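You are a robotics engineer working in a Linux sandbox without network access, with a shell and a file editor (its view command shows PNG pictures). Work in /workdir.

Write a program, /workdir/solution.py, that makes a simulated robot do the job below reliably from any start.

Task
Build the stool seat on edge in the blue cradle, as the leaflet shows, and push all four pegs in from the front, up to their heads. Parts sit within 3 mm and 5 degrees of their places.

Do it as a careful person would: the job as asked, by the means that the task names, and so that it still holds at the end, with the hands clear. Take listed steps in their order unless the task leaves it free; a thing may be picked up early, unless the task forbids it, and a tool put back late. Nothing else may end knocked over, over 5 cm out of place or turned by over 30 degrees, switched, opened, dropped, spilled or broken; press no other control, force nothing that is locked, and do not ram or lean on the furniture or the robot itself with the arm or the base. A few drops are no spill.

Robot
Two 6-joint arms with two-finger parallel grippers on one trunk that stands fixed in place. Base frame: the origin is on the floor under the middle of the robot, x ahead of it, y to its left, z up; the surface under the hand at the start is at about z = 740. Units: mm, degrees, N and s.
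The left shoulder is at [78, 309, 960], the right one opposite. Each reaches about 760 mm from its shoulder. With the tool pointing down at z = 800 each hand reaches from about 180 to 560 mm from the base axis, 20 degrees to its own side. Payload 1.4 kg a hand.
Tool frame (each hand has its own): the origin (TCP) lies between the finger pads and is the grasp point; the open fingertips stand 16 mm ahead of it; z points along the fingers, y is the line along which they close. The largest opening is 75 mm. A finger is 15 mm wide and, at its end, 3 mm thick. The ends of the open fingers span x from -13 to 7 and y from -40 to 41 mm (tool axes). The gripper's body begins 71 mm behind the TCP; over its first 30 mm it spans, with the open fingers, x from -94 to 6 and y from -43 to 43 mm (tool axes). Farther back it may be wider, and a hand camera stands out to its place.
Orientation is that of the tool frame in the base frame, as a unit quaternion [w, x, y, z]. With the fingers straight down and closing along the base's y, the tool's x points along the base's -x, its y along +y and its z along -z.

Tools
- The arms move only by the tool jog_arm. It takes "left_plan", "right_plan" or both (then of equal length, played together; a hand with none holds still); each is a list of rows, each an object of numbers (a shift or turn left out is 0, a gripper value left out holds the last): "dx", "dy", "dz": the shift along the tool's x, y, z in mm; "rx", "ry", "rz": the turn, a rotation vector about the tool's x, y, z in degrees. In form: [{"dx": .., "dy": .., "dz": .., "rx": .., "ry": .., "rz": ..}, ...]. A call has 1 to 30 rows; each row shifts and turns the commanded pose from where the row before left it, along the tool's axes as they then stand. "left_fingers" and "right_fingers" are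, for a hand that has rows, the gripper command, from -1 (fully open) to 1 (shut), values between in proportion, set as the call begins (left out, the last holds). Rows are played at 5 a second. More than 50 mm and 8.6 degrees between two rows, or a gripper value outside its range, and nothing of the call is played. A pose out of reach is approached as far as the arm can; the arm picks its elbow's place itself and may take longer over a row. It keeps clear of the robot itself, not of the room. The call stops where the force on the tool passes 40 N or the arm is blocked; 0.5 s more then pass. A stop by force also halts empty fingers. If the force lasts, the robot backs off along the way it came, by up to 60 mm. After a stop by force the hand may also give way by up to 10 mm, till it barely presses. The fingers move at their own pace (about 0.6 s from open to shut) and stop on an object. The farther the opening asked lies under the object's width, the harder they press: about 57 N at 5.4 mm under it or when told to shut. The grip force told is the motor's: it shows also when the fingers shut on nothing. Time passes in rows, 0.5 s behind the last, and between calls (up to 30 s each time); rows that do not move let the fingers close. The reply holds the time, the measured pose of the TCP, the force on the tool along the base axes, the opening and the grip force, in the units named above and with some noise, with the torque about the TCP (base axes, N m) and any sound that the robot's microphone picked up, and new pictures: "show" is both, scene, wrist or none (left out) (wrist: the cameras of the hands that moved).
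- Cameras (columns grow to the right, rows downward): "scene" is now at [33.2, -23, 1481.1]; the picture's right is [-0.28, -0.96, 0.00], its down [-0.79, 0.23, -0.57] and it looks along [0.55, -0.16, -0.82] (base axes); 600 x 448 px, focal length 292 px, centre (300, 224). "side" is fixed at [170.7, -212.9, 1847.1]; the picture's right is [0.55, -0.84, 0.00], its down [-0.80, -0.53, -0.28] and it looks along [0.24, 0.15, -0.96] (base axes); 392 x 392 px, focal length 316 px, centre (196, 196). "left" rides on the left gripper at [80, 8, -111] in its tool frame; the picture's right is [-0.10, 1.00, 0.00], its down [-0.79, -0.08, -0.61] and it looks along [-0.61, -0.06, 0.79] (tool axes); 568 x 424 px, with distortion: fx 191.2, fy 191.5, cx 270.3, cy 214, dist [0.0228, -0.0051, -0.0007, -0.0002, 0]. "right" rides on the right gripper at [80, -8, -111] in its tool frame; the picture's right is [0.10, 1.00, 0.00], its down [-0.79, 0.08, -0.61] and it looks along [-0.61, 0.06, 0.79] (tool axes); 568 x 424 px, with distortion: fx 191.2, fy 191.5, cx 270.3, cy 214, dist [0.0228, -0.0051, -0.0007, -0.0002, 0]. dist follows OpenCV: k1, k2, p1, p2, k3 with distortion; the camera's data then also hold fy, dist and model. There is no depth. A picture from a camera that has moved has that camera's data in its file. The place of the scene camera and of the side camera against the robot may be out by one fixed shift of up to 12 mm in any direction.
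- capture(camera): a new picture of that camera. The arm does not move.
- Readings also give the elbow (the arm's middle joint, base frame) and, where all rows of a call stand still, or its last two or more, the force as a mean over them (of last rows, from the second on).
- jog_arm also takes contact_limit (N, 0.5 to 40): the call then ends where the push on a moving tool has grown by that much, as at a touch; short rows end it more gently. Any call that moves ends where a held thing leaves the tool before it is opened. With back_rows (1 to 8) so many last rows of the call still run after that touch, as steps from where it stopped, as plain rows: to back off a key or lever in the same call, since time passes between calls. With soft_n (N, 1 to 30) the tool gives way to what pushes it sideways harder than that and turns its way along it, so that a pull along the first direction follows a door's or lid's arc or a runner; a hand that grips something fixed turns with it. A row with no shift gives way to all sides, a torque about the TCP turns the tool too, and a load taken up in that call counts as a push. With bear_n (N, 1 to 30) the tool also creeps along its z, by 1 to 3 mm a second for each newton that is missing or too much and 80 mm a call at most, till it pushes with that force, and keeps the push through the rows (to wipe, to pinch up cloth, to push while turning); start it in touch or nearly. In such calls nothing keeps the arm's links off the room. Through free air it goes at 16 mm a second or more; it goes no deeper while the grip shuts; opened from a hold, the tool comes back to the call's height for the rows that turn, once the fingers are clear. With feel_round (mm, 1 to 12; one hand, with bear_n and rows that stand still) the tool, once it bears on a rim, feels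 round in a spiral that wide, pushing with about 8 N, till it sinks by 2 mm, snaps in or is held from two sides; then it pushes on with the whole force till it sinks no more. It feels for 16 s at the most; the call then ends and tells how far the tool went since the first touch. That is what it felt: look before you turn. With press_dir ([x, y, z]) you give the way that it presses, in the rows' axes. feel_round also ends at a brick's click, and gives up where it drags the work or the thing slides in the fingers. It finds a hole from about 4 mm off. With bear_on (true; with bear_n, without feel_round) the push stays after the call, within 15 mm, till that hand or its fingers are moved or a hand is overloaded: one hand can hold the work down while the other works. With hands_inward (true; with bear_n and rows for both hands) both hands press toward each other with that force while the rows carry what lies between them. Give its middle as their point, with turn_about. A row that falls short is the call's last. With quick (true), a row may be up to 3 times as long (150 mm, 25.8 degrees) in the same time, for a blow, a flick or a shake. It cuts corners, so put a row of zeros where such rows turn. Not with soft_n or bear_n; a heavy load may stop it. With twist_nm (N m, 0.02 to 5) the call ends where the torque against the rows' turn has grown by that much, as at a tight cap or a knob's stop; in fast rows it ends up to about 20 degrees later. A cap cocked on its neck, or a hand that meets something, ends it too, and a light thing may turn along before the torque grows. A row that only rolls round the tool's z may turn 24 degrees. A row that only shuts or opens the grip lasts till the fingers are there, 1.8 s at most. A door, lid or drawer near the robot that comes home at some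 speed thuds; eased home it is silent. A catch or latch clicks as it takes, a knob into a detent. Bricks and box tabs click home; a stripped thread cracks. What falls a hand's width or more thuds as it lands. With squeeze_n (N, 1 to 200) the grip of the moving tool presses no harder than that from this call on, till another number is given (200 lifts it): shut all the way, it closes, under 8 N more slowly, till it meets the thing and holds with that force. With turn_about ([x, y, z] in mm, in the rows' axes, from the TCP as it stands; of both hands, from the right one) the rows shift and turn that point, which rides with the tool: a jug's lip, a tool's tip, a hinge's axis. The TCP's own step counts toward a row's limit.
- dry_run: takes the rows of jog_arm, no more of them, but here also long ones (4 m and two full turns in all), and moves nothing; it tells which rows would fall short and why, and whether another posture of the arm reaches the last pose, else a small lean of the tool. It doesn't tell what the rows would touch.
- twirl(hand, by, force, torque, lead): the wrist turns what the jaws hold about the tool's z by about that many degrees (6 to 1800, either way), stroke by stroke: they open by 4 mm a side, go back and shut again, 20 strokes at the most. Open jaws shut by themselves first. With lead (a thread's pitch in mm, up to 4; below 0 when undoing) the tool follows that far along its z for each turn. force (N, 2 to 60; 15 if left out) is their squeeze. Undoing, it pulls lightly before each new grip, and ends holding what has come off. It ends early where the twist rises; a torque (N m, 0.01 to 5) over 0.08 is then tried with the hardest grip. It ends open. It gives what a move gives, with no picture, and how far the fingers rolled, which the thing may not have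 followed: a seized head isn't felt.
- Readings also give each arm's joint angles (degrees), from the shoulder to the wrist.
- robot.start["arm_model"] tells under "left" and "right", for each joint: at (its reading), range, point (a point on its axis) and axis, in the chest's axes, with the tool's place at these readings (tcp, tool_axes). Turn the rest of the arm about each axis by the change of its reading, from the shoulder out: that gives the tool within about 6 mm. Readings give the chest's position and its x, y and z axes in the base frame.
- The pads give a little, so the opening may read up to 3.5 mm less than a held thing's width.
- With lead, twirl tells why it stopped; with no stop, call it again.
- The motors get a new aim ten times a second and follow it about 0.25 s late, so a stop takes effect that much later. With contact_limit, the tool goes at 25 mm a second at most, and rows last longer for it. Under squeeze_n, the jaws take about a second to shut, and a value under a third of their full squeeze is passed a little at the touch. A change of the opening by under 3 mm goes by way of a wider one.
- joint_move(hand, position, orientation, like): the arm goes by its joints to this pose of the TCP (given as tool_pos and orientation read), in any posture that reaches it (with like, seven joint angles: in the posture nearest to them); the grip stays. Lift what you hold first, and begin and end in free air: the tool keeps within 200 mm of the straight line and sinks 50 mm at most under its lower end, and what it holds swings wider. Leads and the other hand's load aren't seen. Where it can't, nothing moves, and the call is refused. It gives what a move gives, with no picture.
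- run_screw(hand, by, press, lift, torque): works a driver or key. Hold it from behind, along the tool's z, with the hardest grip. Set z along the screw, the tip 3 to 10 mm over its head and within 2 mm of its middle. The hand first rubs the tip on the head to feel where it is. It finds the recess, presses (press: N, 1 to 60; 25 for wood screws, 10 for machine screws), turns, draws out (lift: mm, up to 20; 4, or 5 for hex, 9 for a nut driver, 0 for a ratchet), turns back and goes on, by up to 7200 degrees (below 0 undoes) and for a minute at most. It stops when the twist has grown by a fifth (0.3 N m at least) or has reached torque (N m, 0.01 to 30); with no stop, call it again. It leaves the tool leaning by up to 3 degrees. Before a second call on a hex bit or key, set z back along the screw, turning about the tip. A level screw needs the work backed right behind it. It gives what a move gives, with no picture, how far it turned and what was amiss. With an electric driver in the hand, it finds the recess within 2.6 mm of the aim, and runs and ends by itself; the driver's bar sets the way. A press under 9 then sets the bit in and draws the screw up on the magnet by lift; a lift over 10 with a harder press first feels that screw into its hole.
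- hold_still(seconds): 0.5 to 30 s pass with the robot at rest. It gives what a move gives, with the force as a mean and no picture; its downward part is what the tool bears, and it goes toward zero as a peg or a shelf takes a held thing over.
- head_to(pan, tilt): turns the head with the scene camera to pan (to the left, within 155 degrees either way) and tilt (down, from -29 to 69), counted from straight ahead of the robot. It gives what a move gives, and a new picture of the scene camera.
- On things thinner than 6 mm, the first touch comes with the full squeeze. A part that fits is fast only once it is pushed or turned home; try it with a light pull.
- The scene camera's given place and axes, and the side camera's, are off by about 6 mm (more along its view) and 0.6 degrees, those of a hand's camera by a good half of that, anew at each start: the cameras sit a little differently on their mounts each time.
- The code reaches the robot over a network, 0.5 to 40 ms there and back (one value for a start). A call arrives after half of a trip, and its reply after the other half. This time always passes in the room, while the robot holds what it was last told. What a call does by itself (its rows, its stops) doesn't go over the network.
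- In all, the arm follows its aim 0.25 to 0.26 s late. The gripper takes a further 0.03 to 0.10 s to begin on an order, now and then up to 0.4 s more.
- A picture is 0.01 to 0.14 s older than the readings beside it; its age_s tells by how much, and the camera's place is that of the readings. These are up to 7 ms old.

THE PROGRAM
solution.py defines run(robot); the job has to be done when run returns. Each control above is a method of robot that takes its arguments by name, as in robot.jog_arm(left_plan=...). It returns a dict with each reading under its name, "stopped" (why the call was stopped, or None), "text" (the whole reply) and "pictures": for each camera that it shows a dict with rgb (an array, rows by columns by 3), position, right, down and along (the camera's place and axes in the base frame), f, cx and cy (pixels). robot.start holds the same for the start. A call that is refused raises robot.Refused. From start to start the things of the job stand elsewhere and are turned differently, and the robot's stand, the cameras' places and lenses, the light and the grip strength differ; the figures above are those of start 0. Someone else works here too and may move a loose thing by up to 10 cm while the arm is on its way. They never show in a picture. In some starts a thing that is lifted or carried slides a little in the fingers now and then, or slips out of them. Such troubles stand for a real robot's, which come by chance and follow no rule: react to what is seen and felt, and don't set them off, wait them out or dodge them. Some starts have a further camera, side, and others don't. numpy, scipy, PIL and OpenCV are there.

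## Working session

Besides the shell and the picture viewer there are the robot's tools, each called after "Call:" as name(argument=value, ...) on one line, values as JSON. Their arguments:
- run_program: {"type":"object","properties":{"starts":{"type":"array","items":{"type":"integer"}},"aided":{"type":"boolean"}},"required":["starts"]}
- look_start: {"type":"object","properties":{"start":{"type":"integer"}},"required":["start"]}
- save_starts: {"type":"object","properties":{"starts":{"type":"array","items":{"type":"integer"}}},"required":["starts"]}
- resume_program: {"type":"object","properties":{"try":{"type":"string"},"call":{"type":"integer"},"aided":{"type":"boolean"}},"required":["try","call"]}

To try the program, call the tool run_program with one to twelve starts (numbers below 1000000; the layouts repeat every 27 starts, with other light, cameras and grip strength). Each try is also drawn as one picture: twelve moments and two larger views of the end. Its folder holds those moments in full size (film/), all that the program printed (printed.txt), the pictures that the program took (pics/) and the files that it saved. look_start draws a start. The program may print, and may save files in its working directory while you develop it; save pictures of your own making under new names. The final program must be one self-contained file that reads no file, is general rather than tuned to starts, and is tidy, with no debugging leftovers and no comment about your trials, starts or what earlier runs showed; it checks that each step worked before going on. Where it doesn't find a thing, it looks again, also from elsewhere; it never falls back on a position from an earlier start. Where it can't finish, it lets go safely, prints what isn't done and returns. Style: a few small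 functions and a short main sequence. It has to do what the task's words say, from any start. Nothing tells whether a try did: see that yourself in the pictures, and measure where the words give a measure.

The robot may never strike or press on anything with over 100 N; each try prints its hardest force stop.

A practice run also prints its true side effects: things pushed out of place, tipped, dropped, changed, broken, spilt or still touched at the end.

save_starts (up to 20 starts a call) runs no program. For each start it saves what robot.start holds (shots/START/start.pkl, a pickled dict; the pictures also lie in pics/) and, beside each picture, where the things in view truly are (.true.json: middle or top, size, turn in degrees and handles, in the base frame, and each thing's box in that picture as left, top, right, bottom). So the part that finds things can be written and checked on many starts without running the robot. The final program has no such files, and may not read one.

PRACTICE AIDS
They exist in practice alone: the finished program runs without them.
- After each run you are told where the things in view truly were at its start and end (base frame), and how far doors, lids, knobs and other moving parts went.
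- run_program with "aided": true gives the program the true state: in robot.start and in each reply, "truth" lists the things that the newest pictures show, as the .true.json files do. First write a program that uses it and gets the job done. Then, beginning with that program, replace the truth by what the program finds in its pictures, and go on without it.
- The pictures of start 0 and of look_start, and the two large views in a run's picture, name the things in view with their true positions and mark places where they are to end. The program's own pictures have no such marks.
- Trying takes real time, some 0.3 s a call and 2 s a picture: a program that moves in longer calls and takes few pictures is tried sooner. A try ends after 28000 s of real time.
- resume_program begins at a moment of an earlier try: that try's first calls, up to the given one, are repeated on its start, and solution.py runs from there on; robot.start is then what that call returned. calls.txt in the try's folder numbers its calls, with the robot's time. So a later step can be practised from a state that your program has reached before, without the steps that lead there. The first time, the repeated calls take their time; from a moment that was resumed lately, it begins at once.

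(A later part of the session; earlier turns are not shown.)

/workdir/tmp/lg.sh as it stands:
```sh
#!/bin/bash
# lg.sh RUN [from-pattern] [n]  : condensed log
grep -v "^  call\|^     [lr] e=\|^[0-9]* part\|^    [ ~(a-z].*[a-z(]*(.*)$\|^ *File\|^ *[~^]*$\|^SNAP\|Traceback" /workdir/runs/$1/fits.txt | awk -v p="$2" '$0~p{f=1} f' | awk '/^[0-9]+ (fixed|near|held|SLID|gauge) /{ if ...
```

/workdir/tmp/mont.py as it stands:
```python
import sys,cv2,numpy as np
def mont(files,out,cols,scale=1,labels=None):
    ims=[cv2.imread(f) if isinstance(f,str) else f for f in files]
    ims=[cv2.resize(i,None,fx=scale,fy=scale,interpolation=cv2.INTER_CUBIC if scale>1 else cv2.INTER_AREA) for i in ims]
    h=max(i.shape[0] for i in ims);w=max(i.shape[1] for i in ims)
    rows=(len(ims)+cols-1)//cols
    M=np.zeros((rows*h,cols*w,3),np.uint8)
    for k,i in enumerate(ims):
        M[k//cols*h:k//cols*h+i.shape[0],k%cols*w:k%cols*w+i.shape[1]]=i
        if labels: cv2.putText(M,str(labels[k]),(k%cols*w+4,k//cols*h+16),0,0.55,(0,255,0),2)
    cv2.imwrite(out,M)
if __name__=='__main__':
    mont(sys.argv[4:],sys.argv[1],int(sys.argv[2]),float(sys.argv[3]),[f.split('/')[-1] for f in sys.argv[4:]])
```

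Call:
run_program(starts=[79,80,81,82,83,85,86,87], aided=true)

```text
start 79: the program ran to its end; ended at 1149 s after 398 calls; force stops 0; side effects: none; picture: runs/044_start79/film.png
truly, at the start (base frame, mm): seat slat middle [413.0, 306.0, 859.0], turned -81.0 degrees; seat slat middle [492.0, 318.0, 859.0], turned -81.0 degrees; seat slat middle [571.0, 330.0, 859.0], turned -81.0 degrees; mortised rail middle [485.0, -324.0, 764.0], turned 2.0 degrees; square peg middle [460.0, 202.0, 756.0], turned -81.0 degrees; square peg middle [434.0, -256.0, 756.0], turned -88.0 degrees; mortised rail middle [438.0, -435.0, 763.0], turned 149.0 degrees; square peg middle [559.0, 217.0, 756.0], turned -81.0 degrees; square peg middle [534.0, -253.0, 756.0], turned -88.0 degrees; parts board middle [485.0, -319.0, 744.0], turned -88.0 degrees; parts board middle [499.0, 274.0, 759.0], turned -81.0 degrees
truly, at the end (base frame, mm): seat slat middle [508.0, 53.0, 884.0], turned -90.0 degrees; seat slat middle [507.0, -19.0, 884.0], turned -90.0 degrees; seat slat middle [507.0, -91.0, 884.0], turned -90.0 degrees; mortised rail middle [507.0, -20.0, 789.0], turned 90.0 degrees; square peg middle [496.0, 52.0, 979.0], turned -90.0 degrees; square peg middle [496.0, 53.0, 789.0], turned -90.0 degrees; mortised rail middle [507.0, -19.0, 979.0], turned -90.0 degrees; square peg middle [560.0, 286.0, 756.0], turned -78.0 degrees; square peg middle [495.0, -91.0, 979.0], turned -90.0 degrees; parts board middle [485.0, -319.0, 744.0], turned -88.0 degrees; parts board middle [498.0, 274.0, 759.0], turned -81.0 degrees
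survey 3 p0.40 p0.43 p0.47 p0.54 r0.72 r0.75 s0.41 s0.53 s0.67
br 0.2; ls -0.5; ms 0.4; rs 0.4; top rail: the part is not where it was
survey 3 p0.40 p0.51 p0.68 p0.68 r0.71
tr 0.5; left peg of the top rail: the part is not where it was
survey 5 p0.43 p0.54 p0.66 p0.69
lptr 3.6; lptr -0.1; rptr 3.6; rptr 0.1; lpbr 3.6; lpbr 0.2; right peg of the bottom rail: no such part is within reach
survey 5 p0.62
right peg of the bottom rail: no such part is within reach
survey 5 p0.49
right peg of the bottom rail: no such part is within reach
survey 5 p0.62
right peg of the bottom rail: no such part is within reach
Not done: right peg of the bottom rail.

start 80: the program ran to its end; ended at 1070 s after 302 calls; force stops 0; side effects: none; picture: runs/044_start80/film.png
truly, at the start (base frame, mm): seat slat middle [396.0, 414.0, 859.0], turned -89.0 degrees; seat slat middle [476.0, 416.0, 859.0], turned -89.0 degrees; seat slat middle [555.0, 418.0, 859.0], turned -89.0 degrees; mortised rail middle [507.0, -200.0, 764.0], turned 0.0 degrees; square peg middle [428.0, 305.0, 756.0], turned -89.0 degrees; square peg middle [457.0, -130.0, 756.0], turned -90.0 degrees; mortised rail middle [560.0, -391.0, 755.0], turned 169.0 degrees; square peg middle [528.0, 307.0, 756.0], turned -89.0 degrees; square peg middle [557.0, -130.0, 756.0], turned -90.0 degrees; parts board middle [476.0, 371.0, 759.0], turned -89.0 degrees; parts board middle [507.0, -195.0, 744.0], turned -90.0 degrees
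truly, at the end (base frame, mm): seat slat middle [396.0, 414.0, 859.0], turned -89.0 degrees; seat slat middle [476.0, 416.0, 859.0], turned -89.0 degrees; seat slat middle [555.0, 418.0, 859.0], turned -89.0 degrees; mortised rail middle [505.0, 79.0, 792.0], turned 90.0 degrees; square peg middle [428.0, 305.0, 756.0], turned -89.0 degrees; square peg middle [457.0, -130.0, 756.0], turned -90.0 degrees; mortised rail middle [380.0, 77.0, 755.0], turned -77.0 degrees; square peg middle [528.0, 307.0, 756.0], turned -89.0 degrees; square peg middle [557.0, -130.0, 756.0], turned -90.0 degrees; parts board middle [476.0, 371.0, 759.0], turned -89.0 degrees
survey 3 p0.48 p0.52 p0.53 p0.56 r0.59 r0.76 s0.49 s0.50 s0.52
br 7.8; bottom rail: the part is not to be seen in its joint
survey 7 p0.39 p0.45 p0.50 p0.58 r0.64 s0.53 s0.56 s0.57
bottom rail: the part did not go in
survey 5 p0.44 p0.52 p0.55 p0.63 r0.31 r0.61 s0.59 s0.60 s0.60
bottom rail: the part did not go in
bottom rail: the part did not go in
bottom rail: the part did not go in
bottom rail: the part did not go in
Not done: bottom rail, left slat, middle slat, right slat, top rail, left peg of the top rail, right peg of the top rail, left peg of the bottom rail, right peg of the bottom rail.

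start 81: the program ran to its end; ended at 972 s after 372 calls; force stops 0; side effects: none; picture: runs/044_start81/film.png
truly, at the start (base frame, mm): seat slat middle [456.0, 206.0, 859.0], turned -95.0 degrees; seat slat middle [535.0, 198.0, 859.0], turned -95.0 degrees; seat slat middle [615.0, 191.0, 859.0], turned -95.0 degrees; mortised rail middle [489.0, -402.0, 764.0], turned 7.0 degrees; square peg middle [476.0, 93.0, 756.0], turned -95.0 degrees; square peg middle [431.0, -338.0, 756.0], turned -83.0 degrees; mortised rail middle [477.0, -496.0, 764.0], turned 17.0 degrees; square peg middle [575.0, 84.0, 756.0], turned -95.0 degrees; square peg middle [531.0, -327.0, 756.0], turned -83.0 degrees; seat cradle middle [507.0, -120.0, 770.0], turned -90.0 degrees; parts board middle [488.0, -397.0, 744.0], turned -83.0 degrees; parts board middle [531.0, 153.0, 759.0], turned -95.0 degrees
truly, at the end (base frame, mm): seat slat middle [508.0, -48.0, 884.0], turned -90.0 degrees; seat slat middle [508.0, -119.0, 884.0], turned -90.0 degrees; seat slat middle [508.0, -191.0, 884.0], turned -90.0 degrees; mortised rail middle [508.0, -120.0, 789.0], turned 90.0 degrees; square peg middle [496.0, -191.0, 979.0], turned -90.0 degrees; square peg middle [496.0, -192.0, 789.0], turned -90.0 degrees; mortised rail middle [508.0, -120.0, 979.0], turned 90.0 degrees; square peg middle [496.0, -48.0, 789.0], turned -90.0 degrees; square peg middle [496.0, -47.0, 979.0], turned -90.0 degrees; parts board middle [488.0, -397.0, 744.0], turned -83.0 degrees
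survey 3 p0.50 p0.57 p0.64 p0.72 r0.63 r0.79 s0.59 s0.61 s0.67
br 0.4; ls 1.4; ms 0.5; rs 0.4; tr 0.3; lptr 6.7; lptr -0.3; rptr 5.6; rptr 0.8; lpbr 3.6; lpbr 1.0; rpbr 5.4; rpbr 0.6; The seat is built and all four pegs are home.

start 82: the program ran to its end; ended at 1434 s after 474 calls; force stops 0; side effects: none; picture: runs/044_start82/film.png
truly, at the start (base frame, mm): seat slat middle [431.0, 316.0, 859.0], turned -83.0 degrees; seat slat middle [511.0, 326.0, 859.0], turned -83.0 degrees; seat slat middle [590.0, 335.0, 859.0], turned -83.0 degrees; mortised rail middle [481.0, -316.0, 764.0], turned -13.0 degrees; square peg middle [474.0, 211.0, 756.0], turned -83.0 degrees; square peg middle [448.0, -237.0, 756.0], turned -103.0 degrees; mortised rail middle [514.0, -384.0, 764.0], turned -22.0 degrees; square peg middle [573.0, 222.0, 756.0], turned -83.0 degrees; square peg middle [546.0, -258.0, 756.0], turned -103.0 degrees; seat cradle middle [507.0, -20.0, 770.0], turned -90.0 degrees; parts board middle [482.0, -311.0, 744.0], turned -103.0 degrees; parts board middle [516.0, 281.0, 759.0], turned -83.0 degrees
truly, at the end (base frame, mm): seat slat middle [508.0, 52.0, 884.0], turned -90.0 degrees; seat slat middle [508.0, -20.0, 884.0], turned -90.0 degrees; seat slat middle [508.0, -92.0, 884.0], turned -90.0 degrees; mortised rail middle [508.0, -20.0, 789.0], turned 90.0 degrees; square peg middle [489.0, -92.0, 788.0], turned -89.0 degrees; square peg middle [496.0, -92.0, 979.0], turned -90.0 degrees; mortised rail middle [508.0, -20.0, 979.0], turned 90.0 degrees; square peg middle [496.0, 52.0, 789.0], turned -90.0 degrees; square peg middle [496.0, 52.0, 979.0], turned -90.0 degrees; parts board middle [483.0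, -310.0, 744.0], turned -103.0 degrees; parts board middle [515.0, 281.0, 759.0], turned -83.0 degrees
survey 6 p0.56 p0.62 p0.62 p0.71 r0.79 r0.79 s0.36 s0.38 s0.71
br -0.4; ls 0.6; ms 0.2; rs 0.3; tr 0.6; lptr 4.8; lptr -0.2; rptr 3.8; rptr 0.1; left peg of the bottom rail: the part is not where it was
survey 3 p0.40 p0.64
left peg of the bottom rail: the part is not where it was
survey 5 p0.56 p0.58
left peg of the bottom rail: the part is not where it was
survey 5 p0.53 p0.72
left peg of the bottom rail: the part is not where it was
survey 5 p0.47 p0.74
lpbr 7.7; lpbr -0.4; rpbr 7.1; right peg of the bottom rail: the part is not to be seen in its joint
survey 7
right peg of the bottom rail: no such part is within reach
Not done: right peg of the bottom rail.

start 83: the program ran to its end; ended at 1303 s after 499 calls; force stops 0; side effects: none; picture: runs/044_start83/film.png
truly, at the start (base frame, mm): seat slat middle [420.0, 247.0, 859.0], turned -91.0 degrees; seat slat middle [500.0, 246.0, 859.0], turned -91.0 degrees; seat slat middle [580.0, 245.0, 859.0], turned -91.0 degrees; mortised rail middle [367.0, -116.0, 755.0], turned 103.0 degrees; square peg middle [449.0, 136.0, 756.0], turned -91.0 degrees; square peg middle [472.0, -328.0, 756.0], turned -87.0 degrees; mortised rail middle [469.0, -506.0, 762.0], turned -168.0 degrees; square peg middle [549.0, 135.0, 756.0], turned -91.0 degrees; square peg middle [572.0, -324.0, 756.0], turned -87.0 degrees; parts board middle [500.0, 201.0, 759.0], turned -91.0 degrees; seat cradle middle [507.0, -120.0, 770.0], turned -90.0 degrees; parts board middle [524.0, -391.0, 744.0], turned -87.0 degrees
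truly, at the end (base frame, mm): seat slat middle [508.0, -49.0, 884.0], turned -90.0 degrees; seat slat middle [508.0, -121.0, 884.0], turned -90.0 degrees; seat slat middle [508.0, -193.0, 884.0], turned -90.0 degrees; mortised rail middle [508.0, -121.0, 789.0], turned 90.0 degrees; square peg middle [496.0, -193.0, 979.0], turned -91.0 degrees; square peg middle [496.0, -193.0, 789.0], turned -90.0 degrees; mortised rail middle [508.0, -121.0, 979.0], turned -90.0 degrees; square peg middle [496.0, -49.0, 789.0], turned -89.0 degrees; square peg middle [496.0, -49.0, 979.0], turned -89.0 degrees; parts board middle [524.0, -391.0, 744.0], turned -87.0 degrees; parts board middle [499.0, 200.0, 759.0], turned -90.0 degrees
survey 3 p0.41 p0.43 p0.44 p0.58 r0.71 r0.72 s0.40 s0.56 s0.65
br -0.1; ls 2.3; ms 0.5; rs 0.0; top rail: the part is not where it was
survey 3 p0.44 p0.46 p0.54 p0.68 r0.59
top rail: the part is not where it was
survey 5 p0.43 p0.48 p0.54 p0.60 r0.63
tr -1.4; lptr 5.2; lptr 0.7; rptr 5.7; rptr 1.0; lpbr 3.6; lpbr 0.3; rpbr 6.5; rpbr 1.4; The seat is built and all four pegs are home.

start 85: the program ran to its end; ended at 1074 s after 415 calls; force stops 0; side effects: none; picture: runs/044_start85/film.png
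truly, at the start (base frame, mm): seat slat middle [397.0, 434.0, 859.0], turned -85.0 degrees; seat slat middle [476.0, 441.0, 859.0], turned -85.0 degrees; seat slat middle [556.0, 448.0, 859.0], turned -85.0 degrees; mortised rail middle [524.0, -208.0, 764.0], turned -3.0 degrees; square peg middle [437.0, 327.0, 756.0], turned -85.0 degrees; square peg middle [478.0, -135.0, 756.0], turned -93.0 degrees; mortised rail middle [498.0, -316.0, 762.0], turned -12.0 degrees; square peg middle [536.0, 336.0, 756.0], turned -85.0 degrees; square peg middle [578.0, -141.0, 756.0], turned -93.0 degrees; parts board middle [480.0, 396.0, 759.0], turned -85.0 degrees; parts board middle [524.0, -203.0, 744.0], turned -93.0 degrees
truly, at the end (base frame, mm): seat slat middle [508.0, 152.0, 884.0], turned -90.0 degrees; seat slat middle [508.0, 80.0, 884.0], turned -90.0 degrees; seat slat middle [508.0, 8.0, 884.0], turned -90.0 degrees; mortised rail middle [508.0, 80.0, 789.0], turned 90.0 degrees; square peg middle [496.0, 152.0, 789.0], turned -90.0 degrees; square peg middle [496.0, 8.0, 979.0], turned -91.0 degrees; mortised rail middle [508.0, 80.0, 979.0], turned 90.0 degrees; square peg middle [496.0, 152.0, 979.0], turned -90.0 degrees; square peg middle [496.0, 8.0, 789.0], turned -90.0 degrees; parts board middle [480.0, 396.0, 759.0], turned -85.0 degrees
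survey 3 p0.42 p0.44 p0.50 p0.61 r0.57 r0.72 s0.34 s0.51 s0.56
br 0.4; ls 0.0; ms 0.3; rs -0.2; tr -1.0; lptr 9.4; lptr 0.5; rptr 10.0; rptr -0.1; lpbr 7.3; lpbr 1.2; rpbr 5.2; rpbr -0.1; The seat is built and all four pegs are home.

start 86: the program ran to its end; ended at 1014 s after 398 calls; force stops 0; side effects: none; picture: runs/044_start86/film.png
truly, at the start (base frame, mm): seat slat middle [424.0, 204.0, 859.0], turned -94.0 degrees; seat slat middle [504.0, 197.0, 859.0], turned -94.0 degrees; seat slat middle [583.0, 191.0, 859.0], turned -94.0 degrees; mortised rail middle [489.0, -429.0, 764.0], turned -10.0 degrees; square peg middle [446.0, 92.0, 756.0], turned -94.0 degrees; square peg middle [453.0, -351.0, 756.0], turned -100.0 degrees; mortised rail middle [524.0, -508.0, 764.0], turned 176.0 degrees; square peg middle [545.0, 84.0, 756.0], turned -94.0 degrees; square peg middle [551.0, -369.0, 756.0], turned -100.0 degrees; parts board middle [490.0, -424.0, 744.0], turned -100.0 degrees; parts board middle [500.0, 153.0, 759.0], turned -94.0 degrees
truly, at the end (base frame, mm): seat slat middle [508.0, -48.0, 884.0], turned -90.0 degrees; seat slat middle [508.0, -120.0, 884.0], turned -90.0 degrees; seat slat middle [508.0, -192.0, 884.0], turned -90.0 degrees; mortised rail middle [508.0, -120.0, 979.0], turned 90.0 degrees; square peg middle [496.0, -191.0, 979.0], turned -90.0 degrees; square peg middle [496.0, -47.0, 979.0], turned -90.0 degrees; mortised rail middle [508.0, -120.0, 789.0], turned -90.0 degrees; square peg middle [496.0, -48.0, 789.0], turned -90.0 degrees; square peg middle [496.0, -192.0, 789.0], turned -90.0 degrees; parts board middle [490.0, -424.0, 744.0], turned -100.0 degrees
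survey 3 p0.39 p0.40 p0.46 p0.61 r0.52 r0.71 s0.43 s0.45 s0.67
br 1.5; ls 0.2; ms 1.8; rs 0.2; tr 0.6; lptr 3.6; lptr -0.3; rptr 4.7; rptr 0.8; lpbr 3.6; lpbr 1.4; rpbr 5.7; rpbr 0.1; The seat is built and all four pegs are home.

start 87: the program ran to its end; ended at 1097 s after 426 calls; force stops 0; side effects: none; picture: runs/044_start87/film.png
truly, at the start (base frame, mm): seat slat middle [408.0, 326.0, 859.0], turned -82.0 degrees; seat slat middle [487.0, 337.0, 859.0], turned -82.0 degrees; seat slat middle [566.0, 348.0, 859.0], turned -82.0 degrees; mortised rail middle [507.0, -307.0, 764.0], turned 10.0 degrees; square peg middle [453.0, 221.0, 756.0], turned -82.0 degrees; square peg middle [447.0, -247.0, 756.0], turned -80.0 degrees; mortised rail middle [463.0, -438.0, 762.0], turned -25.0 degrees; square peg middle [552.0, 235.0, 756.0], turned -82.0 degrees; square peg middle [546.0, -230.0, 756.0], turned -80.0 degrees; parts board middle [507.0, -302.0, 744.0], turned -80.0 degrees; parts board middle [493.0, 292.0, 759.0], turned -82.0 degrees
truly, at the end (base frame, mm): seat slat middle [508.0, 52.0, 884.0], turned -90.0 degrees; seat slat middle [508.0, -20.0, 884.0], turned -90.0 degrees; seat slat middle [508.0, -91.0, 884.0], turned -90.0 degrees; mortised rail middle [508.0, -20.0, 789.0], turned 90.0 degrees; square peg middle [496.0, 53.0, 789.0], turned -90.0 degrees; square peg middle [496.0, -92.0, 789.0], turned -90.0 degrees; mortised rail middle [508.0, -19.0, 979.0], turned 90.0 degrees; square peg middle [496.0, 53.0, 979.0], turned -91.0 degrees; square peg middle [496.0, -91.0, 979.0], turned -91.0 degrees; parts board middle [492.0, 293.0, 759.0], turned -82.0 degrees; parts board middle [507.0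, -302.0, 744.0], turned -80.0 degrees
survey 3 p0.41 p0.46 p0.62 p0.69 r0.69 r0.77 s0.43 s0.50 s0.66
br 0.3; ls 0.5; ms 0.3; rs 0.6; tr 1.1; lptr 5.8; lptr 0.1; rptr 7.9; rptr 0.5; left peg of the bottom rail: the part is not where it was
survey 3 p0.57 p0.64
lpbr 4.8; lpbr -0.0; rpbr 6.4; rpbr 1.1; The seat is built and all four pegs are home.
```

```bash
cd /workdir; tmp/lg.sh 044_start80 "## bottom" 75 250
```

```text
 |## bottom rail None |pick 1.2 right [ 510.41 -200.94 764.99] [ 0. 0. 4.2 -98.86 98.86 44.01]11 f0.58/359 |sight True 0.79 [ 508.9 -202.13 765.8 ] [0.95 0.22 0.75 0.83 0.13 0.06]
12 f0.58/314 |sight True 0.79 [ 509.19 -202.14 765.63] [0.79 0.16 0.36 0.58 0.07 0.04]
13 f0.56/209 |sight True 0.56 [ 509.74 -201.72 765.95] [0.76 0.36 0.16 0.1 0.06 0.18] |miss [ 1.1 -0.3 0.5 -0.3 0. 0.6]
14 f0.59/295 h0.69/115 |picked [-1.6 0.2 -0.6 0.1 -0.1 -0.6] |effort 0.0 False
15 f0.85/106 f0.85/106 h0.72/115 | r [-3.7 0.1 46.3 -0.9 0.8 0.1] [47.7 4.2] sway [-0. -0.1 0. -0. ]
16 f0.84/109 f0.85/109 h0.76/117 | r [-1.3 -1.6 31.6 -0.3 0.3 -0.2] [32.1 1.7] sway [0. 0. 0. 0.]
17 f0.83/124 f0.83/124 h0.72/115 | r [-1.3 -0. 19.5 -0.2 -0.1 -0. ] [19.8 1.3] sway [-0.1 0. 0.1 0. ] | push 19.8 0 aside 1.3 [0. 0. 0.] rail[-3 0 68]1
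18 f0.68/122 f0.69/123 h0.72/108 | r [-4. 0.6 8.5 -0.2 0.5 0.3] [8.8 4.6] sway [-0. 0. 0.1 -0. ] | push 8.8 0 aside 4.6 [0. 0. 0.] rail[-6 0 57]1
19 f0.67/122 f0.68/122 h0.72/106 | r [-3.6 1.1 7.7 0.1 0.6 0.3] [7.8 4.2] sway [-0. 0. 0.1 -0. ] | push 7.8 1 aside 4.2 [0. 0. 0.] rail[-5 0 56]1
20 f0.63/259 f0.70/233 g0.50/184 | gauge right 1.1 sd 0.26 [ 0.9 0.1 -0.8 -1.3 1.3 0.5] rail[-2 0 53]16 |## bottom rail 7.766843160229648
21 f0.71/393 f0.73/420
22 f0.71/372 f0.71/383 g0.44/305 | gauge left 4.2 sd 0.22 [ 0.1 0. 3.9 -0.2 1. -0.3] rail[-2 0 53]16
23 f0.70/421 f0.74/422 g0.39/456 | gauge right 5.9 sd 0.16 [-0.2 -0.1 5.9 0. 0.5 -0. ] rail[-2 0 53]16 |<run_path>.Setback: the part is not to be seen in its joint |## bottom rail None |cradle [np.float64(0.77), np.float64(0.41), np.float64(0.39), np
24 f0.70/460
25 f0.72/563
26 f0.68/387
27 f0.69/340
28 f0.90/83
29 f0.69/296 |pick 1.2 right [ 565.08 -391.67 756.21] [ 0. 0. 4.2 -98.86 98.86 44.01]
30 f0.00/0 |sight True 0.78 [ 563.2 -390.53 755.28] [0.97 0.13 0.78 0.3 0.15 0.07]
31 f0.00/0 |sight True 0.78 [ 563.53 -390.47 755.01] [0.79 0.15 0.36 0.4 0.11 0.04]
32 f0.00/0 |sight True 0.56 [ 564.2 -390.24 755.25] [0.76 0.25 0.16 0.1 0.07 0.12] |miss [ 0.9 -1.2 -0.9 0. 0. 0.4]
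33 f0.00/0 h0.70/126 |picked [-1.2 -0. 1. -0.1 -0.1 -0. ] |effort 0 False
34 f0.76/130 f0.76/130 h0.72/125 | r [-6.4 -0.8 43.5 -0.1 1.3 0.4] [43.7 7.4] sway [ 0. 0.1 -0. 0. ]
35 f0.85/103 f0.85/103 h0.72/125 | r [ 2. 0.8 37.3 0.3 -0.3 -0.1] [37.8 2.2] sway [-0. -0.4 0. 0. ]
36 f0.86/103 f0.87/102 h0.72/126 | r [ 1.9 1.5 37. 0.5 -0.3 0.1] [37.7 2.2] sway [-0. -0.4 -0. -0. ]
37 f0.82/92 f0.81/90 h0.76/114 | r [ 8.2 -0.1 35.5 -0.1 -1.9 -0.7] [35.6 9.7] sway [0.1 0. 0.1 0.1] | push 35.6 1 aside 9.7 [0. 0. 0.] rail[-2 0 53]17 rail[ 6 -2 85]3
38 f0.82/105 f0.83/104 h0.78/110 | r [ 4.2 -0.5 36.8 0.1 -0.6 -0.3] [37. 4.7] sway [-0. -0.1 0. -0. ]
39 f0.85/109 f0.86/107 h0.73/110 | r [-0.5 -0.2 36.9 0.3 -0.1 0.2] [37.4 0.8] sway [-0. -0.2 -0. -0. ]
40 f0.86/105 f0.87/105 h0.83/70 | r [ 2.4 3.4 36.9 0.3 -0.3 -0.4] [37.3 3.5] sway [-0. -0.5 0. -0. ] | push 37.3 1 aside 3.5 [0. 0. 0.] rail[-2 0 52]17 rail[ 0 0 86]2
41 f0.83/107 f0.84/108 h0.85/70 | r [ 4.4 0.1 36.8 0.2 -0.7 -0.3] [37. 5.] sway [-0. -0.4 0. -0. ]
42 f0.84/110 f0.85/109 h0.71/70 | r [ 0.5 -1.5 37. 0.3 0. 0.1] [37.5 1.4] sway [-0. -0.1 0. -0. ]
43 f0.79/98 f0.80/98 h0.84/70 | r [ 7.7 4. 35.4 0. -1.4 -0.4] [35.5 8.7] sway [-0. -0. 0. 0.] | push 35.5 1 aside 8.7 [1.6 0. 0. ] rail[-3 0 52]18 rail[ 6 1 85]3
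44 f0.77/112 f0.78/111 h0.75/70 | r [ 4.8 -0.9 36.6 0. -0.5 -0.4] [36.6 5.5] sway [-0. -0.1 0. -0. ]
45 f0.80/116 f0.80/116 h0.74/70 | r [ 0.7 0.6 36.8 0.2 0.3 -0.3] [37. 1.1] sway [-0. -0.1 -0. -0. ]
46 f0.79/118 f0.79/117 h0.79/70 | r [ 0.3 2.6 36.8 0.1 -0.5 0.2] [37. 2.7] sway [-0. -0.3 0. -0. ] | push 37.0 1 aside 2.7 [-1.6 0. 0. ] rail[-3 0 52]18 rail[-1 -2 86]2
47 f0.72/127 f0.73/127 h0.78/70 | r [ 0.3 -0.1 36.6 0. -0.4 0.4] [36.6 1. ] sway [-0. -0.1 0. -0. ]
48 f0.76/124 f0.76/122 h0.86/70 | r [ 3. 6.3 36.7 0. -0.7 -0.2] [36.7 6.3] sway [-0. -0.4 0. -0. ] | push 36.7 1 aside 6.3 [0. 1.6 0. ] rail[-3 0 52]19 rail[ 1 2 86]2
49 f0.67/144 f0.67/144 h0.76/70 | r [ 0.7 -1.1 36.7 0.1 -0.1 -0.1] [36.8 1.1] sway [ 0. -0. 0. -0.]
50 f0.67/141 f0.67/141 h0.83/70 | r [ 3.2 4.1 37. 0.1 -0.6 0.1] [37.2 4.1] sway [-0. -0. 0. -0.] | push 37.2 1 aside 4.1 [ 0. -1.6 0. ] rail[-3 0 52]19 rail[ 2 -1 86]2 |<run_path>.Setback: the part did not go in |## bottom rail None |effort inf None 
51 f0.61/333 h0.86/70 |cradle [np.float64(0.77), np.float64(0.59), np.float64(0.35), np.float64(0.77), np.float64(0.77)]
52 f0.72/562
53 f0.74/513
54 f0.75/462
55 f0.72/481 |pick 0.4 left [373.02 122.05 759.33] [ 0. 0. 5. -116.4 116.4 20.53]
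56 f0.68/485 |sight True 0.74 [373.29 122.02 758.73] [0.29 0.71 1.06 0.23 0.86 0.05]
57 f0.56/453 |sight True 0.7 [373.39 122.16 758.01] [0.25 0.62 0.67 0.16 0.82 0.04]
58 f0.48/387 |sight True 0.73 [373. 122.67 757.54] [0.23 0.62 0.45 0.11 0.66 0.04] |miss [-0.7 0.4 -1.2 0.5 0.2 -0.2]
59 f0.62/471 h0.88/220 |picked [ 0.6 0. 1.1 -0.5 -0.3 0.2] |effort 0 False
60 f0.75/214 f0.77/215 h0.89/220 | l [ 0.4 3.5 48.5 0.8 0.9 -0.8] [49.7 3.8] sway [-0.2 0.2 0.1 -0.2]
61 f0.74/193 f0.75/195 h0.89/220 | l [ 1.3 -1.9 35.6 0.2 -0.1 0.2] [36. 1.9] sway [-0.1 0.6 0. -0.1]
62 f0.76/203 f0.77/203 h0.89/219 | l [-3.1 -3.2 35.7 0.1 0.3 -0. ] [36. 3.2] sway [-0.2 0.2 0.1 -0.2] | push 36.0 1 aside 3.2 [0. 0. 0.] rail[-3 0 52]19 rail[-6 -7 85]1
63 f0.76/177 f0.77/177 h0.89/221 | l [ 0.8 0. 36. -0. -0.5 0.5] [36. 1.6] sway [-0. 0.2 0.1 -0. ]
64 f0.75/181 f0.75/181 h0.88/223 | l [-0.1 -2.3 35.5 0.1 0. 0.2] [35.7 2.2] sway [-0. 0.1 0. -0. ] | push 35.7 1 aside 2.2 [0. 0. 0.] rail[-3 0 52]19 rail[-2 -5 85]1
65 f0.77/179 f0.77/184 h0.88/222 | l [-0.6 -1.3 35.7 0. 0.3 -0.1] [35.8 1.3] sway [-0.1 0.3 0. -0.1]
66 f0.76/190 f0.76/193 h0.88/222 | l [ 1.3 -1.5 35.5 0.1 -0. 0.1] [35.6 1.5] sway [-0. 0.1 0. -0.1] | push 35.6 1 aside 1.5 [1.6 0. 0. ] rail[-3 1 52]20 rail[-1 -4 85]1
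67 f0.77/177 f0.76/182 h0.89/222 | l [ 0.5 -1.7 35.8 0.1 -0.2 0.1] [35.9 1.7] sway [-0. 0.2 0. -0. ]
68 f0.72/215 f0.73/215 h0.89/221 | l [-7.4 -4.8 35.8 0.2 0.9 -0. ] [36.1 7.7] sway [-0. 0.1 0. -0.1] | push 36.1 1 aside 7.7 [-1.6 0. 0. ] rail[-3 1 52]20 rail[-10 -7 85]0
69 f0.76/187 f0.76/189 h0.88/222 | l [ 1. -0.5 35.6 0.1 -0.1 0.1] [35.7 1.1] sway [-0.1 0.1 0.1 -0.1]
70 f0.72/208 f0.72/207 h0.87/219 | l [-5.2 -3.2 35.7 0. 0.5 -0.3] [35.8 5.8] sway [-0.1 0.1 0. -0.1] | push 35.8 1 aside 5.8 [0. 1.6 0. ] rail[-3 1 52]20 rail[-8 -6 85]0
71 f0.77/175 f0.77/174 h0.86/220 | l [ 0.4 0.6 35.6 0. -0. 0.1] [35.7 0.6] sway [-0. -0. 0. -0.]
72 f0.72/212 f0.72/212 h0.87/218 | l [-5.8 -5.6 35.8 0. 0.4 -0. ] [35.8 5.9] sway [-0. 0. 0. -0.] | push 35.8 1 aside 5.9 [ 0. -1.6 0. ] rail[-3 1 52]20 rail[-8 -8 85]0 |<run_path>.Setback: the part did not go in |## bottom rail None |effort 0 False
73 f0.78/196 f0.78/198 h0.88/217 | l [ 0.7 1.3 41.4 0.3 0.2 -0.1] [41.9 1.4] sway [-0.1 0.1 0. -0.1]
74 f0.77/175 f0.77/175 h0.87/218 | l [ 0. -0.2 35.7 -0. -0.2 0. ] [35.7 0.3] sway [0. 0.2 0. 0. ]
75 f0.77/177 f0.78/176 h0.87/216 | l [ 0. -1.1 35.6 0. 0. -0.1] [35.6 1.1] sway [ 0. -0. 0. 0.] | push 35.6 1 aside 1.1 [0. 0. 0.] rail[-3 0 52]20 rail[-2 -3 85]1
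76 f0.79/176 f0.79/176 h0.87/215 | l [ 0.6 0. 35.6 -0. -0. -0. ] [35.7 0.6] sway [-0. -0. 0. -0.]
77 f0.79/174 f0.79/174 h0.84/214 | l [-1.3 -0.9 35.6 -0.1 0.3 0. ] [35.7 1.4] sway [-0.1 -0. 0. -0.1] | push 35.7 1 aside 1.4 [0. 0. 0.] rail[-3 0 52]20 rail[-4 -3 85]1
78 f0.77/174 f0.77/175 h0.88/216 | l [-0.5 -1. 35.7 -0. -0. -0. ] [35.7 1. ] sway [0. 0.3 0. 0. ]
79 f0.79/172 f0.80/172 h0.88/217 | l [ 0.5 -1.6 35.6 -0.1 0. 0.1] [35.8 1.6] sway [-0. 0.1 0. -0. ] | push 35.8 1 aside 1.6 [1.6 0. 0. ] rail[-3 0 52]20 rail[-2 -3 85]1
80 f0.76/175 f0.76/175 h0.88/215 | l [-0.1 0. 35.6 -0.1 0.1 -0.1] [35.8 0.3] sway [-0. -0.1 0. -0. ]
81 f0.75/212 f0.74/212 h0.87/210 | l [-4. -2.5 35.8 -0.1 -0.1 -0. ] [35.9 4. ] sway [ 0. -0. 0. 0.] | push 35.9 1 aside 4.0 [-1.6 0. 0. ] rail[-3 0 52]20 rail[-6 -4 85]1
82 f0.78/177 f0.79/173 h0.87/211 | l [-0.3 -1. 35.7 -0.1 0. 0.1] [35.8 1. ] sway [-0.1 0.3 0. -0.1]
83 f0.81/176 f0.81/176 h0.87/207 | l [-2.1 -0.8 35.7 -0.2 0.5 0.2] [35.9 2.6] sway [ 0. -0. -0. 0.] | push 35.9 1 aside 2.6 [0. 1.6 0. ] rail[-3 0 52]20 rail[-4 -2 85]0
84 f0.78/174 f0.78/174 h0.87/209 | l [ 0.3 -0.6 35.7 -0.2 0.2 -0. ] [35.9 0.7] sway [-0. 0.2 0. -0. ]
85 f0.81/178 f0.81/179 h0.86/206 | l [-1.6 -4. 35.7 -0.1 0.4 0.1] [35.9 4. ] sway [ 0. 0.1 -0. 0.1] | push 35.9 1 aside 4.0 [ 0. -1.6 0. ] rail[-3 0 52]20 rail[-4 -5 85]0 |<run_path>.Setback: the part did not go in |## bottom rail None |effort 0 Fals
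```

View /workdir/runs/044_start80/film.png

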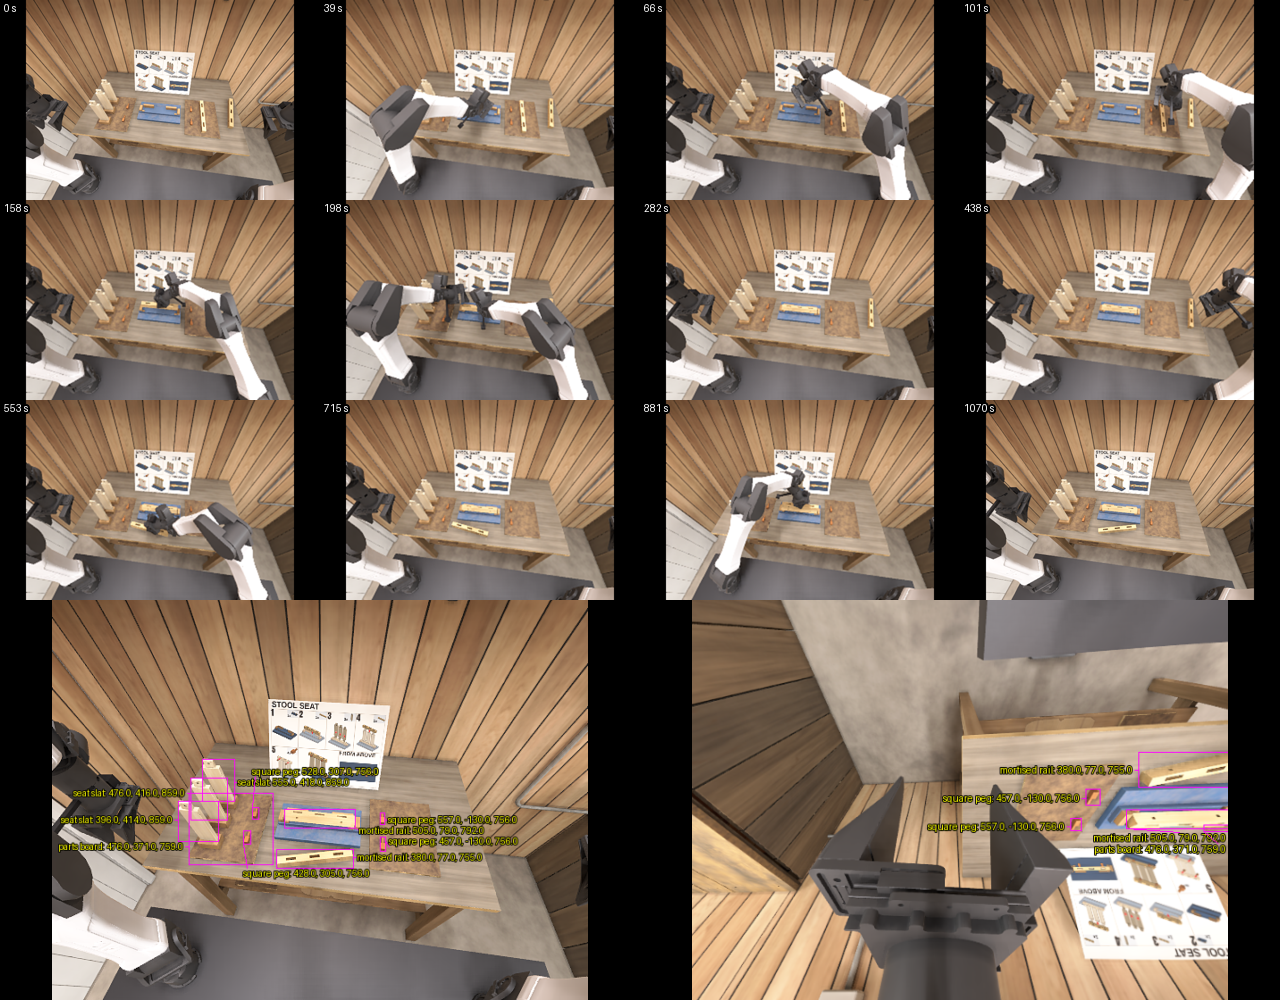

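```bash
cd /workdir; tmp/lg.sh 044_start82 "## left peg of the bottom" 90 250 | grep -v " push \|sway \[" | cut -c1-260; tmp/lg.sh 044_start82 "## right peg of the bottom" 30 250
```

```text
 |## left peg of the bottom rail None |pick 1.0 left [474.63 216.11 757.11] [-20.5 0. 12. 0. 135. 0. ]120 f0.61/989 |sight True 0.67 [474.05 216.23 757.82] [2.88 0.25 2.18 0.95 0.76 0.54]
121 f0.58/721 |sight False 0.0 [474.05 216.23 757.82] [2.88 0.25 2.18 0.95 0.76 0.54] |!! .py", line 1591, in build |<run_path>.Setback: the part is not where it was |## left peg of the bottom rail None |cradle [np.float64(0.8), np.float64(0.3), np.f
122 f0.68/789
123 f0.71/660 |pick 1.2 left [574.54 225.84 754.98] [-20.5 0. 12. 0. 135. 0. ]
124 f0.57/230 |sight True 0.65 [573.42 226.34 755.86] [3.67 0.2 2.81 0.94 0.77 0.56]
125 f0.57/198 |sight True 0.58 [573.52 226.13 756.2 ] [2.68 0.23 1.25 0.86 0.55 0.49]
126 f0.54/157 |sight False 0.11 [573.52 226.13 756.2 ] [2.68 0.23 1.25 0.86 0.55 0.49] |<run_path>.Setback: the part is not where it was |## left peg of the bottom rail None |cradle [np.float64(0.8), np.float64(0.31), np.float64(0.32), np.float64(0.8
127 f0.68/1121
128 f0.61/850
129 f0.75/533
130 f0.67/1051 |pick 1.2 left [574.78 226.76 754.85] [-20.5 0. 12. 0. 135. 0. ]
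131 f0.57/238 |sight True 0.67 [572.56 227.47 756.27] [3.21 0.22 2.5 0.89 0.73 0.54]
132 f0.55/198 |sight True 0.61 [572.63 227.09 756.73] [2.5 0.24 1.14 0.85 0.62 0.5 ]
133 f0.54/153 |sight False 0.0 [572.63 227.09 756.73] [2.5 0.24 1.14 0.85 0.62 0.5 ] |<run_path>.Setback: the part is not where it was |## left peg of the bottom rail None |cradle [np.float64(0.6), np.float64(0.29), np.float64(0.31), np.float64(0.8),
134 f0.68/949
135 f0.65/986
136 f0.70/666
137 f0.65/1083 |pick 1.1 left [573.44 226.18 755.95] [-20.5 0. 12. 0. 135. 0. ]
138 f0.55/215 |sight True 0.69 [571.99 227.18 755.93] [3.55 0.18 2.76 0.93 0.75 0.56]
139 f0.56/199 |sight True 0.54 [572.29 227.02 756.1 ] [2.57 0.24 1.17 0.88 0.58 0.51]
140 f0.54/147 |sight False 0.0 [572.29 227.02 756.1 ] [2.57 0.24 1.17 0.88 0.58 0.51] |<run_path>.Setback: the part is not where it was |## left peg of the bottom rail None |cradle [np.float64(0.8), np.float64(0.31), np.float64(0.8), np.float64(0.8),
141 f0.70/997
142 f0.68/982
143 f0.71/901
144 f0.67/1181 |pick 1.2 left [574.07 226.49 755.45] [-20.5 0. 12. 0. 135. 0. ]
145 f0.56/222 |sight True 0.68 [571.08 227.78 756.87] [3.52 0.2 2.78 0.93 0.71 0.54]
146 f0.50/205 |sight True 0.56 [570.31 227.41 758.31] [2.55 0.24 1.17 0.86 0.57 0.5 ]
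147 f0.50/181 |sight True 0.43 [570.66 227.29 758.61] [2.26 0.32 0.54 0.87 0.67 0.6 ] |miss [-0.2 -0. 0.1 -0.1 -0.4 -0.3]
148 f0.57/203 S0.88/28 |picked [-0.2 -0. -2.2 -0.8 3.1 0.3] |effort 0.2 False
149 f0.66/747 n0.80/116
150 f0.58/966 n0.67/187
151 f0.67/800 n0.78/114
152 f0.54/963 n0.68/196
153 f0.65/836 n0.78/126
154 f0.56/937 n0.66/175
155 f0.63/840 n0.79/134
156 f0.55/929 n0.67/170
157 f0.63/601 n0.78/126
158 f0.56/774 n0.67/106 g0.55/18 | gauge right 8.9 sd 0.84 [-8.9 0.1 -0.3 0.3 -0.9 -0.5] rail[ 1 -5 49]0 peg[-19 67 48]94
159 f0.52/767 n0.67/106 g0.51/22 | gauge right 17.5 sd 0.93 [-17.5 0. -0.2 0.4 -0.7 0. ] rail[ 1 -5 49]0 peg[-14 67 49]92
160 f0.46/766 f0.56/767 n0.66/114 g0.60/12 | gauge right -0.0 sd 1.05 [ 0.1 -0.2 -0.3 0.5 -1.2 1. ] rail[ 2 -5 49]0 peg[-11 67 49]92
161 f0.44/778 f0.56/777 n0.69/104 g0.58/12 | gauge right -0.4 sd 1.04 [ 0.4 -0.2 -0.4 0.4 -1.6 1. ] rail[ 2 -5 49]0 peg[-11 67 49]92 |## right peg of the bottom rail None |pick 2.1 left [432.05 258.52 755.03] [-20.5 0. 12. 0. 135. 0. ]
162 f0.63/815 |sight True 0.66 [432.49 258.43 754.94] [3.42 0.28 2.55 0.86 0.79 0.61]
163 f0.63/742 |sight True 0.57 [432.35 258.21 755.65] [2.59 0.28 1.17 0.82 0.56 0.53]
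164 f0.64/551 |sight True 0.29 [429.69 257.96 757.86] [2.26 0.35 0.45 0.81 0.56 0.61] |miss [ 0.6 1.2 2.8 -0.2 -0.4 -0.2]
165 f0.64/560 |sight True 0.43 [430.72 258.36 757.73] [2.28 0.35 0.48 0.82 0.57 0.67] |miss [ 1.3 0.1 -0.9 -0.2 -0.1 -0.1]
166 f0.63/753 S0.85/25 |picked [-0. -0. -0.6 -0.1 -2.5 0.3] |effort 0 False
167 f0.61/923 n0.75/135
168 f0.60/556 n0.54/32
169 f0.64/968 n0.80/126
170 f0.58/548 n0.58/31
171 f0.59/977 n0.83/131
172 f0.60/544 n0.54/29
173 f0.60/1046 n0.83/129
174 f0.58/471 n0.60/26
175 f0.58/1056 n0.82/142
176 f0.59/454 n0.62/25
177 f0.65/788 n0.76/128
178 f0.59/602 n0.49/54
179 f0.64/775 n0.69/125 g0.00/0 | gauge left 0.0 sd 5.01 [ 0. 0. -0. -0. -0. 0.] rail[ 2 -5 49]0 peg[-16 -77 48]94 |<run_path>.Setback: the part is not to be seen in its joint |## right peg of the bottom rail None |cradle [np.float64(0.78), np.float6
180 f0.63/996
181 f0.59/675
182 f0.68/490
183 f0.53/464
184 f0.62/350
185 f0.00/0 |<run_path>.Setback: no such part is within reach

 |## right peg of the bottom rail None |pick 2.1 left [432.05 258.52 755.03] [-20.5 0. 12. 0. 135. 0. ]162 f0.63/815 |sight True 0.66 [432.49 258.43 754.94] [3.42 0.28 2.55 0.86 0.79 0.61]
163 f0.63/742 |sight True 0.57 [432.35 258.21 755.65] [2.59 0.28 1.17 0.82 0.56 0.53]
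164 f0.64/551 |sight True 0.29 [429.69 257.96 757.86] [2.26 0.35 0.45 0.81 0.56 0.61] |miss [ 0.6 1.2 2.8 -0.2 -0.4 -0.2]
165 f0.64/560 |sight True 0.43 [430.72 258.36 757.73] [2.28 0.35 0.48 0.82 0.57 0.67] |miss [ 1.3 0.1 -0.9 -0.2 -0.1 -0.1]
166 f0.63/753 S0.85/25 |picked [-0. -0. -0.6 -0.1 -2.5 0.3] |effort 0 False
167 f0.61/923 n0.75/135
168 f0.60/556 n0.54/32
167 h0.82/24 | l [-44.5 2.8 1.3 0.1 -0.5 0.1] [44.5 2.9] sway [ 0.3 -0.2 0.6 0.6]
168 S0.81/28 | r [-41.8 2.7 -0.1 0.1 3.1 -0.2] [41.9 2.6] sway [-0.5 0.3 0.1 -0.1]
169 f0.64/968 n0.80/126
170 f0.58/548 n0.58/31
169 h0.82/26 | l [-32.1 1.7 -2.9 0.5 1.1 0.5] [32.1 3.4] sway [-0. -0.3 0.6 0.8]
170 h0.83/27 | r [-32.2 1.7 -2.2 0.4 0.5 0.4] [32.2 2.4] sway [-0.4 0.3 0.1 0. ]
171 f0.59/977 n0.83/131
172 f0.60/544 n0.54/29
171 h0.81/26 | l [-30.5 0. -0.7 -0.1 0.5 0.2] [30.5 0.9] sway [ 0. -0.2 0.6 0.7]
172 h0.79/27 | r [-29.8 0. -0. -0.2 0.1 0.1] [29.8 0.1] sway [-0.4 0.4 0.1 -0. ]
173 f0.60/1046 n0.83/129
174 f0.58/471 n0.60/26
173 h0.84/27 | l [-15.9 -0. -0.1 -0.3 0.7 0. ] [15.9 0.3] sway [ 0.4 -0.1 0.3 0.5]
174 h0.77/23 | r [-15.8 0. 0.6 -0.2 0.2 0.1] [15.8 0.5] sway [-0.4 0.3 0. -0. ] | push 15.8 0 aside 0.5 [0. 0. 0.] rail[ 2 -5 49]0 peg[-24 -77 49]90
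175 f0.58/1056 n0.82/142
176 f0.59/454 n0.62/25
175 h0.82/28 | l [-7.2 -0.4 -0.7 -0.1 0.6 0.3] [7.2 0.9] sway [0.4 0.1 0.3 0.6]
176 h0.62/22 | r [-7.1 -0.4 -0.2 -0.1 0.9 0.1] [7.1 0.6] sway [-0.3 0.1 -0. -0. ] | push 7.1 0 aside 0.6 [0. 0. 0.] rail[ 2 -5 49]0 peg[-16 -77 49]90 |## right peg of the bottom rail 7.0580627952873805
177 f0.65/788 n0.76/128
178 f0.59/602 n0.49/54
179 f0.64/775 n0.69/125 g0.00/0 | gauge left 0.0 sd 5.01 [ 0. 0. -0. -0. -0. 0.] rail[ 2 -5 49]0 peg[-16 -77 48]94 |<run_path>.Setback: the part is not to be seen in its joint |## right peg of the bottom rail None |cradle [np.float64(0.78), np.float6
180 f0.63/996
181 f0.59/675
```

```bash
cd /workdir; for s in 79 83 87; do echo == $s; grep -B8 -E "^sight False|^sight True 0.(0|1[01])" runs/044_start$s/fits.txt | grep -E "^sight|^pick|part q|^##" | cut -c1-150 | tail -32; done
```

```text
== 79
70 part q0.55 w133 [-0.1  0.2 -1.5  1.  -0.1 -0. ]
sight True 0.36 [ 438.78 -437.53  763.61] [0.71 0.42 0.23 0.48 0.32 0.08]
71 part q0.32 w49 [-0.7  0.3  0.1 -0.2 -0.1  0.1]
sight False 0.0 [ 438.78 -437.53  763.61] [0.71 0.42 0.23 0.48 0.32 0.08]
79 part q0.89 w59 [-2.3 -1.4  1.9  0.8 -1.3 -0.1]
sight True 0.08 [ 361.56   17.73 1067.94] [3.38 1.78 2.31 1.18 0.7  1.64]
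87 part q0.80 w43 [-0.2  4.1 -0.4  0.6 -0.1 10.3]
sight True 0.65 [565.96 214.33 755.53] [3.49 0.31 2.82 0.89 0.73 0.59]
88 part q0.22 w33 [-0.6  0.   0.8  0.   0.1 -0. ]
sight False 0.0 [565.96 214.33 755.53] [3.49 0.31 2.82 0.89 0.73 0.59]
94 part q0.77 w33 [-0.   0.2  0.3  0.  -0.4  0.1]
sight True 0.31 [467.71 199.26 755.74] [2.48 0.31 1.16 0.8  0.56 0.53]
95 part q0.72 w25 [-1.7  0.7  1.2 -0.   0.   0.1]
sight True 0.03 [465.98 199.98 756.93] [2.26 0.34 0.54 0.8  0.58 0.59]
128 part q0.75 w36 [-1.6 -0.3  1.7  0.   0.3  0.1]
sight True 0.18 [ 440.85 -258.46  756.51] [2.47 0.25 1.15 0.82 0.56 0.5 ]
129 part q0.78 w28 [-1.1 -0.5  0.7  0.1  0.4  0. ]
sight True 0.06 [ 439.77 -258.95  757.2 ] [2.21 0.27 0.48 0.79 0.56 0.56]
130 part q0.80 w27 [-0.6 -0.1  0.2 -0.   0.1  0. ]
sight True 0.03 [ 439.18 -259.07  757.44] [2.21 0.29 0.5  0.78 0.57 0.64]
== 83
108 part q0.70 w184 [-2.1 -0.7  1.8 -0.2  0.1 -0.3]
sight True 0.46 [ 472.31 -500.7   763.37] [0.74 0.24 0.33 0.73 0.17 0.05]
109 part q0.33 w121 [-0.1 -0.2  1.6  0.3 -0.  -0.7]
sight False 0.15 [ 472.31 -500.7   763.37] [0.74 0.24 0.33 0.73 0.17 0.05]
113 part q0.72 w186 [ 0.9  1.1 -0.6 -0.2 -0.4 -0.2]
sight True 0.6 [ 471.96 -501.39  763.2 ] [0.74 0.24 0.35 0.73 0.15 0.05]
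114 part q0.35 w122 [ 1.   0.1 -0.9 -0.6  0.1 -0.2]
sight False 0.09 [ 471.96 -501.39  763.2 ] [0.74 0.24 0.35 0.73 0.15 0.05]
190 part q0.78 w35 [-0.4 -0.6  0.8 -0.1 -0.1  0. ]
sight True 0.36 [549.77 141.85 754.81] [2.61 0.25 1.23 0.87 0.54 0.52]
191 part q0.60 w24 [ 0.2  0.5  0.7  0.1 -0.   0.1]
sight True 0.09 [549.92 142.32 755.55] [2.31 0.37 0.59 0.87 0.64 0.63]
== 87
130 part q0.77 w38 [ 1.5 -1.1  0.9 -0.  -0.3  0.2]
sight True 0.7 [461.89 214.59 755.44] [3.47 0.26 2.65 0.94 0.73 0.61]
131 part q0.25 w35 [-0.6 -0.2  1.4 -0.1  0.2 -0. ]
sight False 0.0 [461.89 214.59 755.44] [3.47 0.26 2.65 0.94 0.73 0.61]
```

```bash
cd /workdir; python3 tmp/mont.py tmp/m.jpg 3 0.45 runs/044_start82/ov/{121,126,133,147,178}.jpg runs/044_start83/ov/{108,109}.jpg runs/044_start79/ov/071.jpg runs/044_start87/ov/131.jpg; grep -h "part q" runs/044_start82/fits.txt | grep -E "^(121|126|133|140|147) "
```

```text
121 part q0.24 w33 [-0.4 -0.1  0.8 -0.   0.2  0. ]
126 part q0.46 w28 [-2.2 -0.8  2.1 -0.1  0.1 -0. ]
133 part q0.47 w23 [ 1.4  0.3 -0.9  0.  -0.1  0. ]
140 part q0.46 w27 [ 1.8  0.3 -1.2  0.   0.2 -0. ]
147 part q0.69 w23 [ 0.4 -0.1  0.3  0.   0.  -0.1]
```

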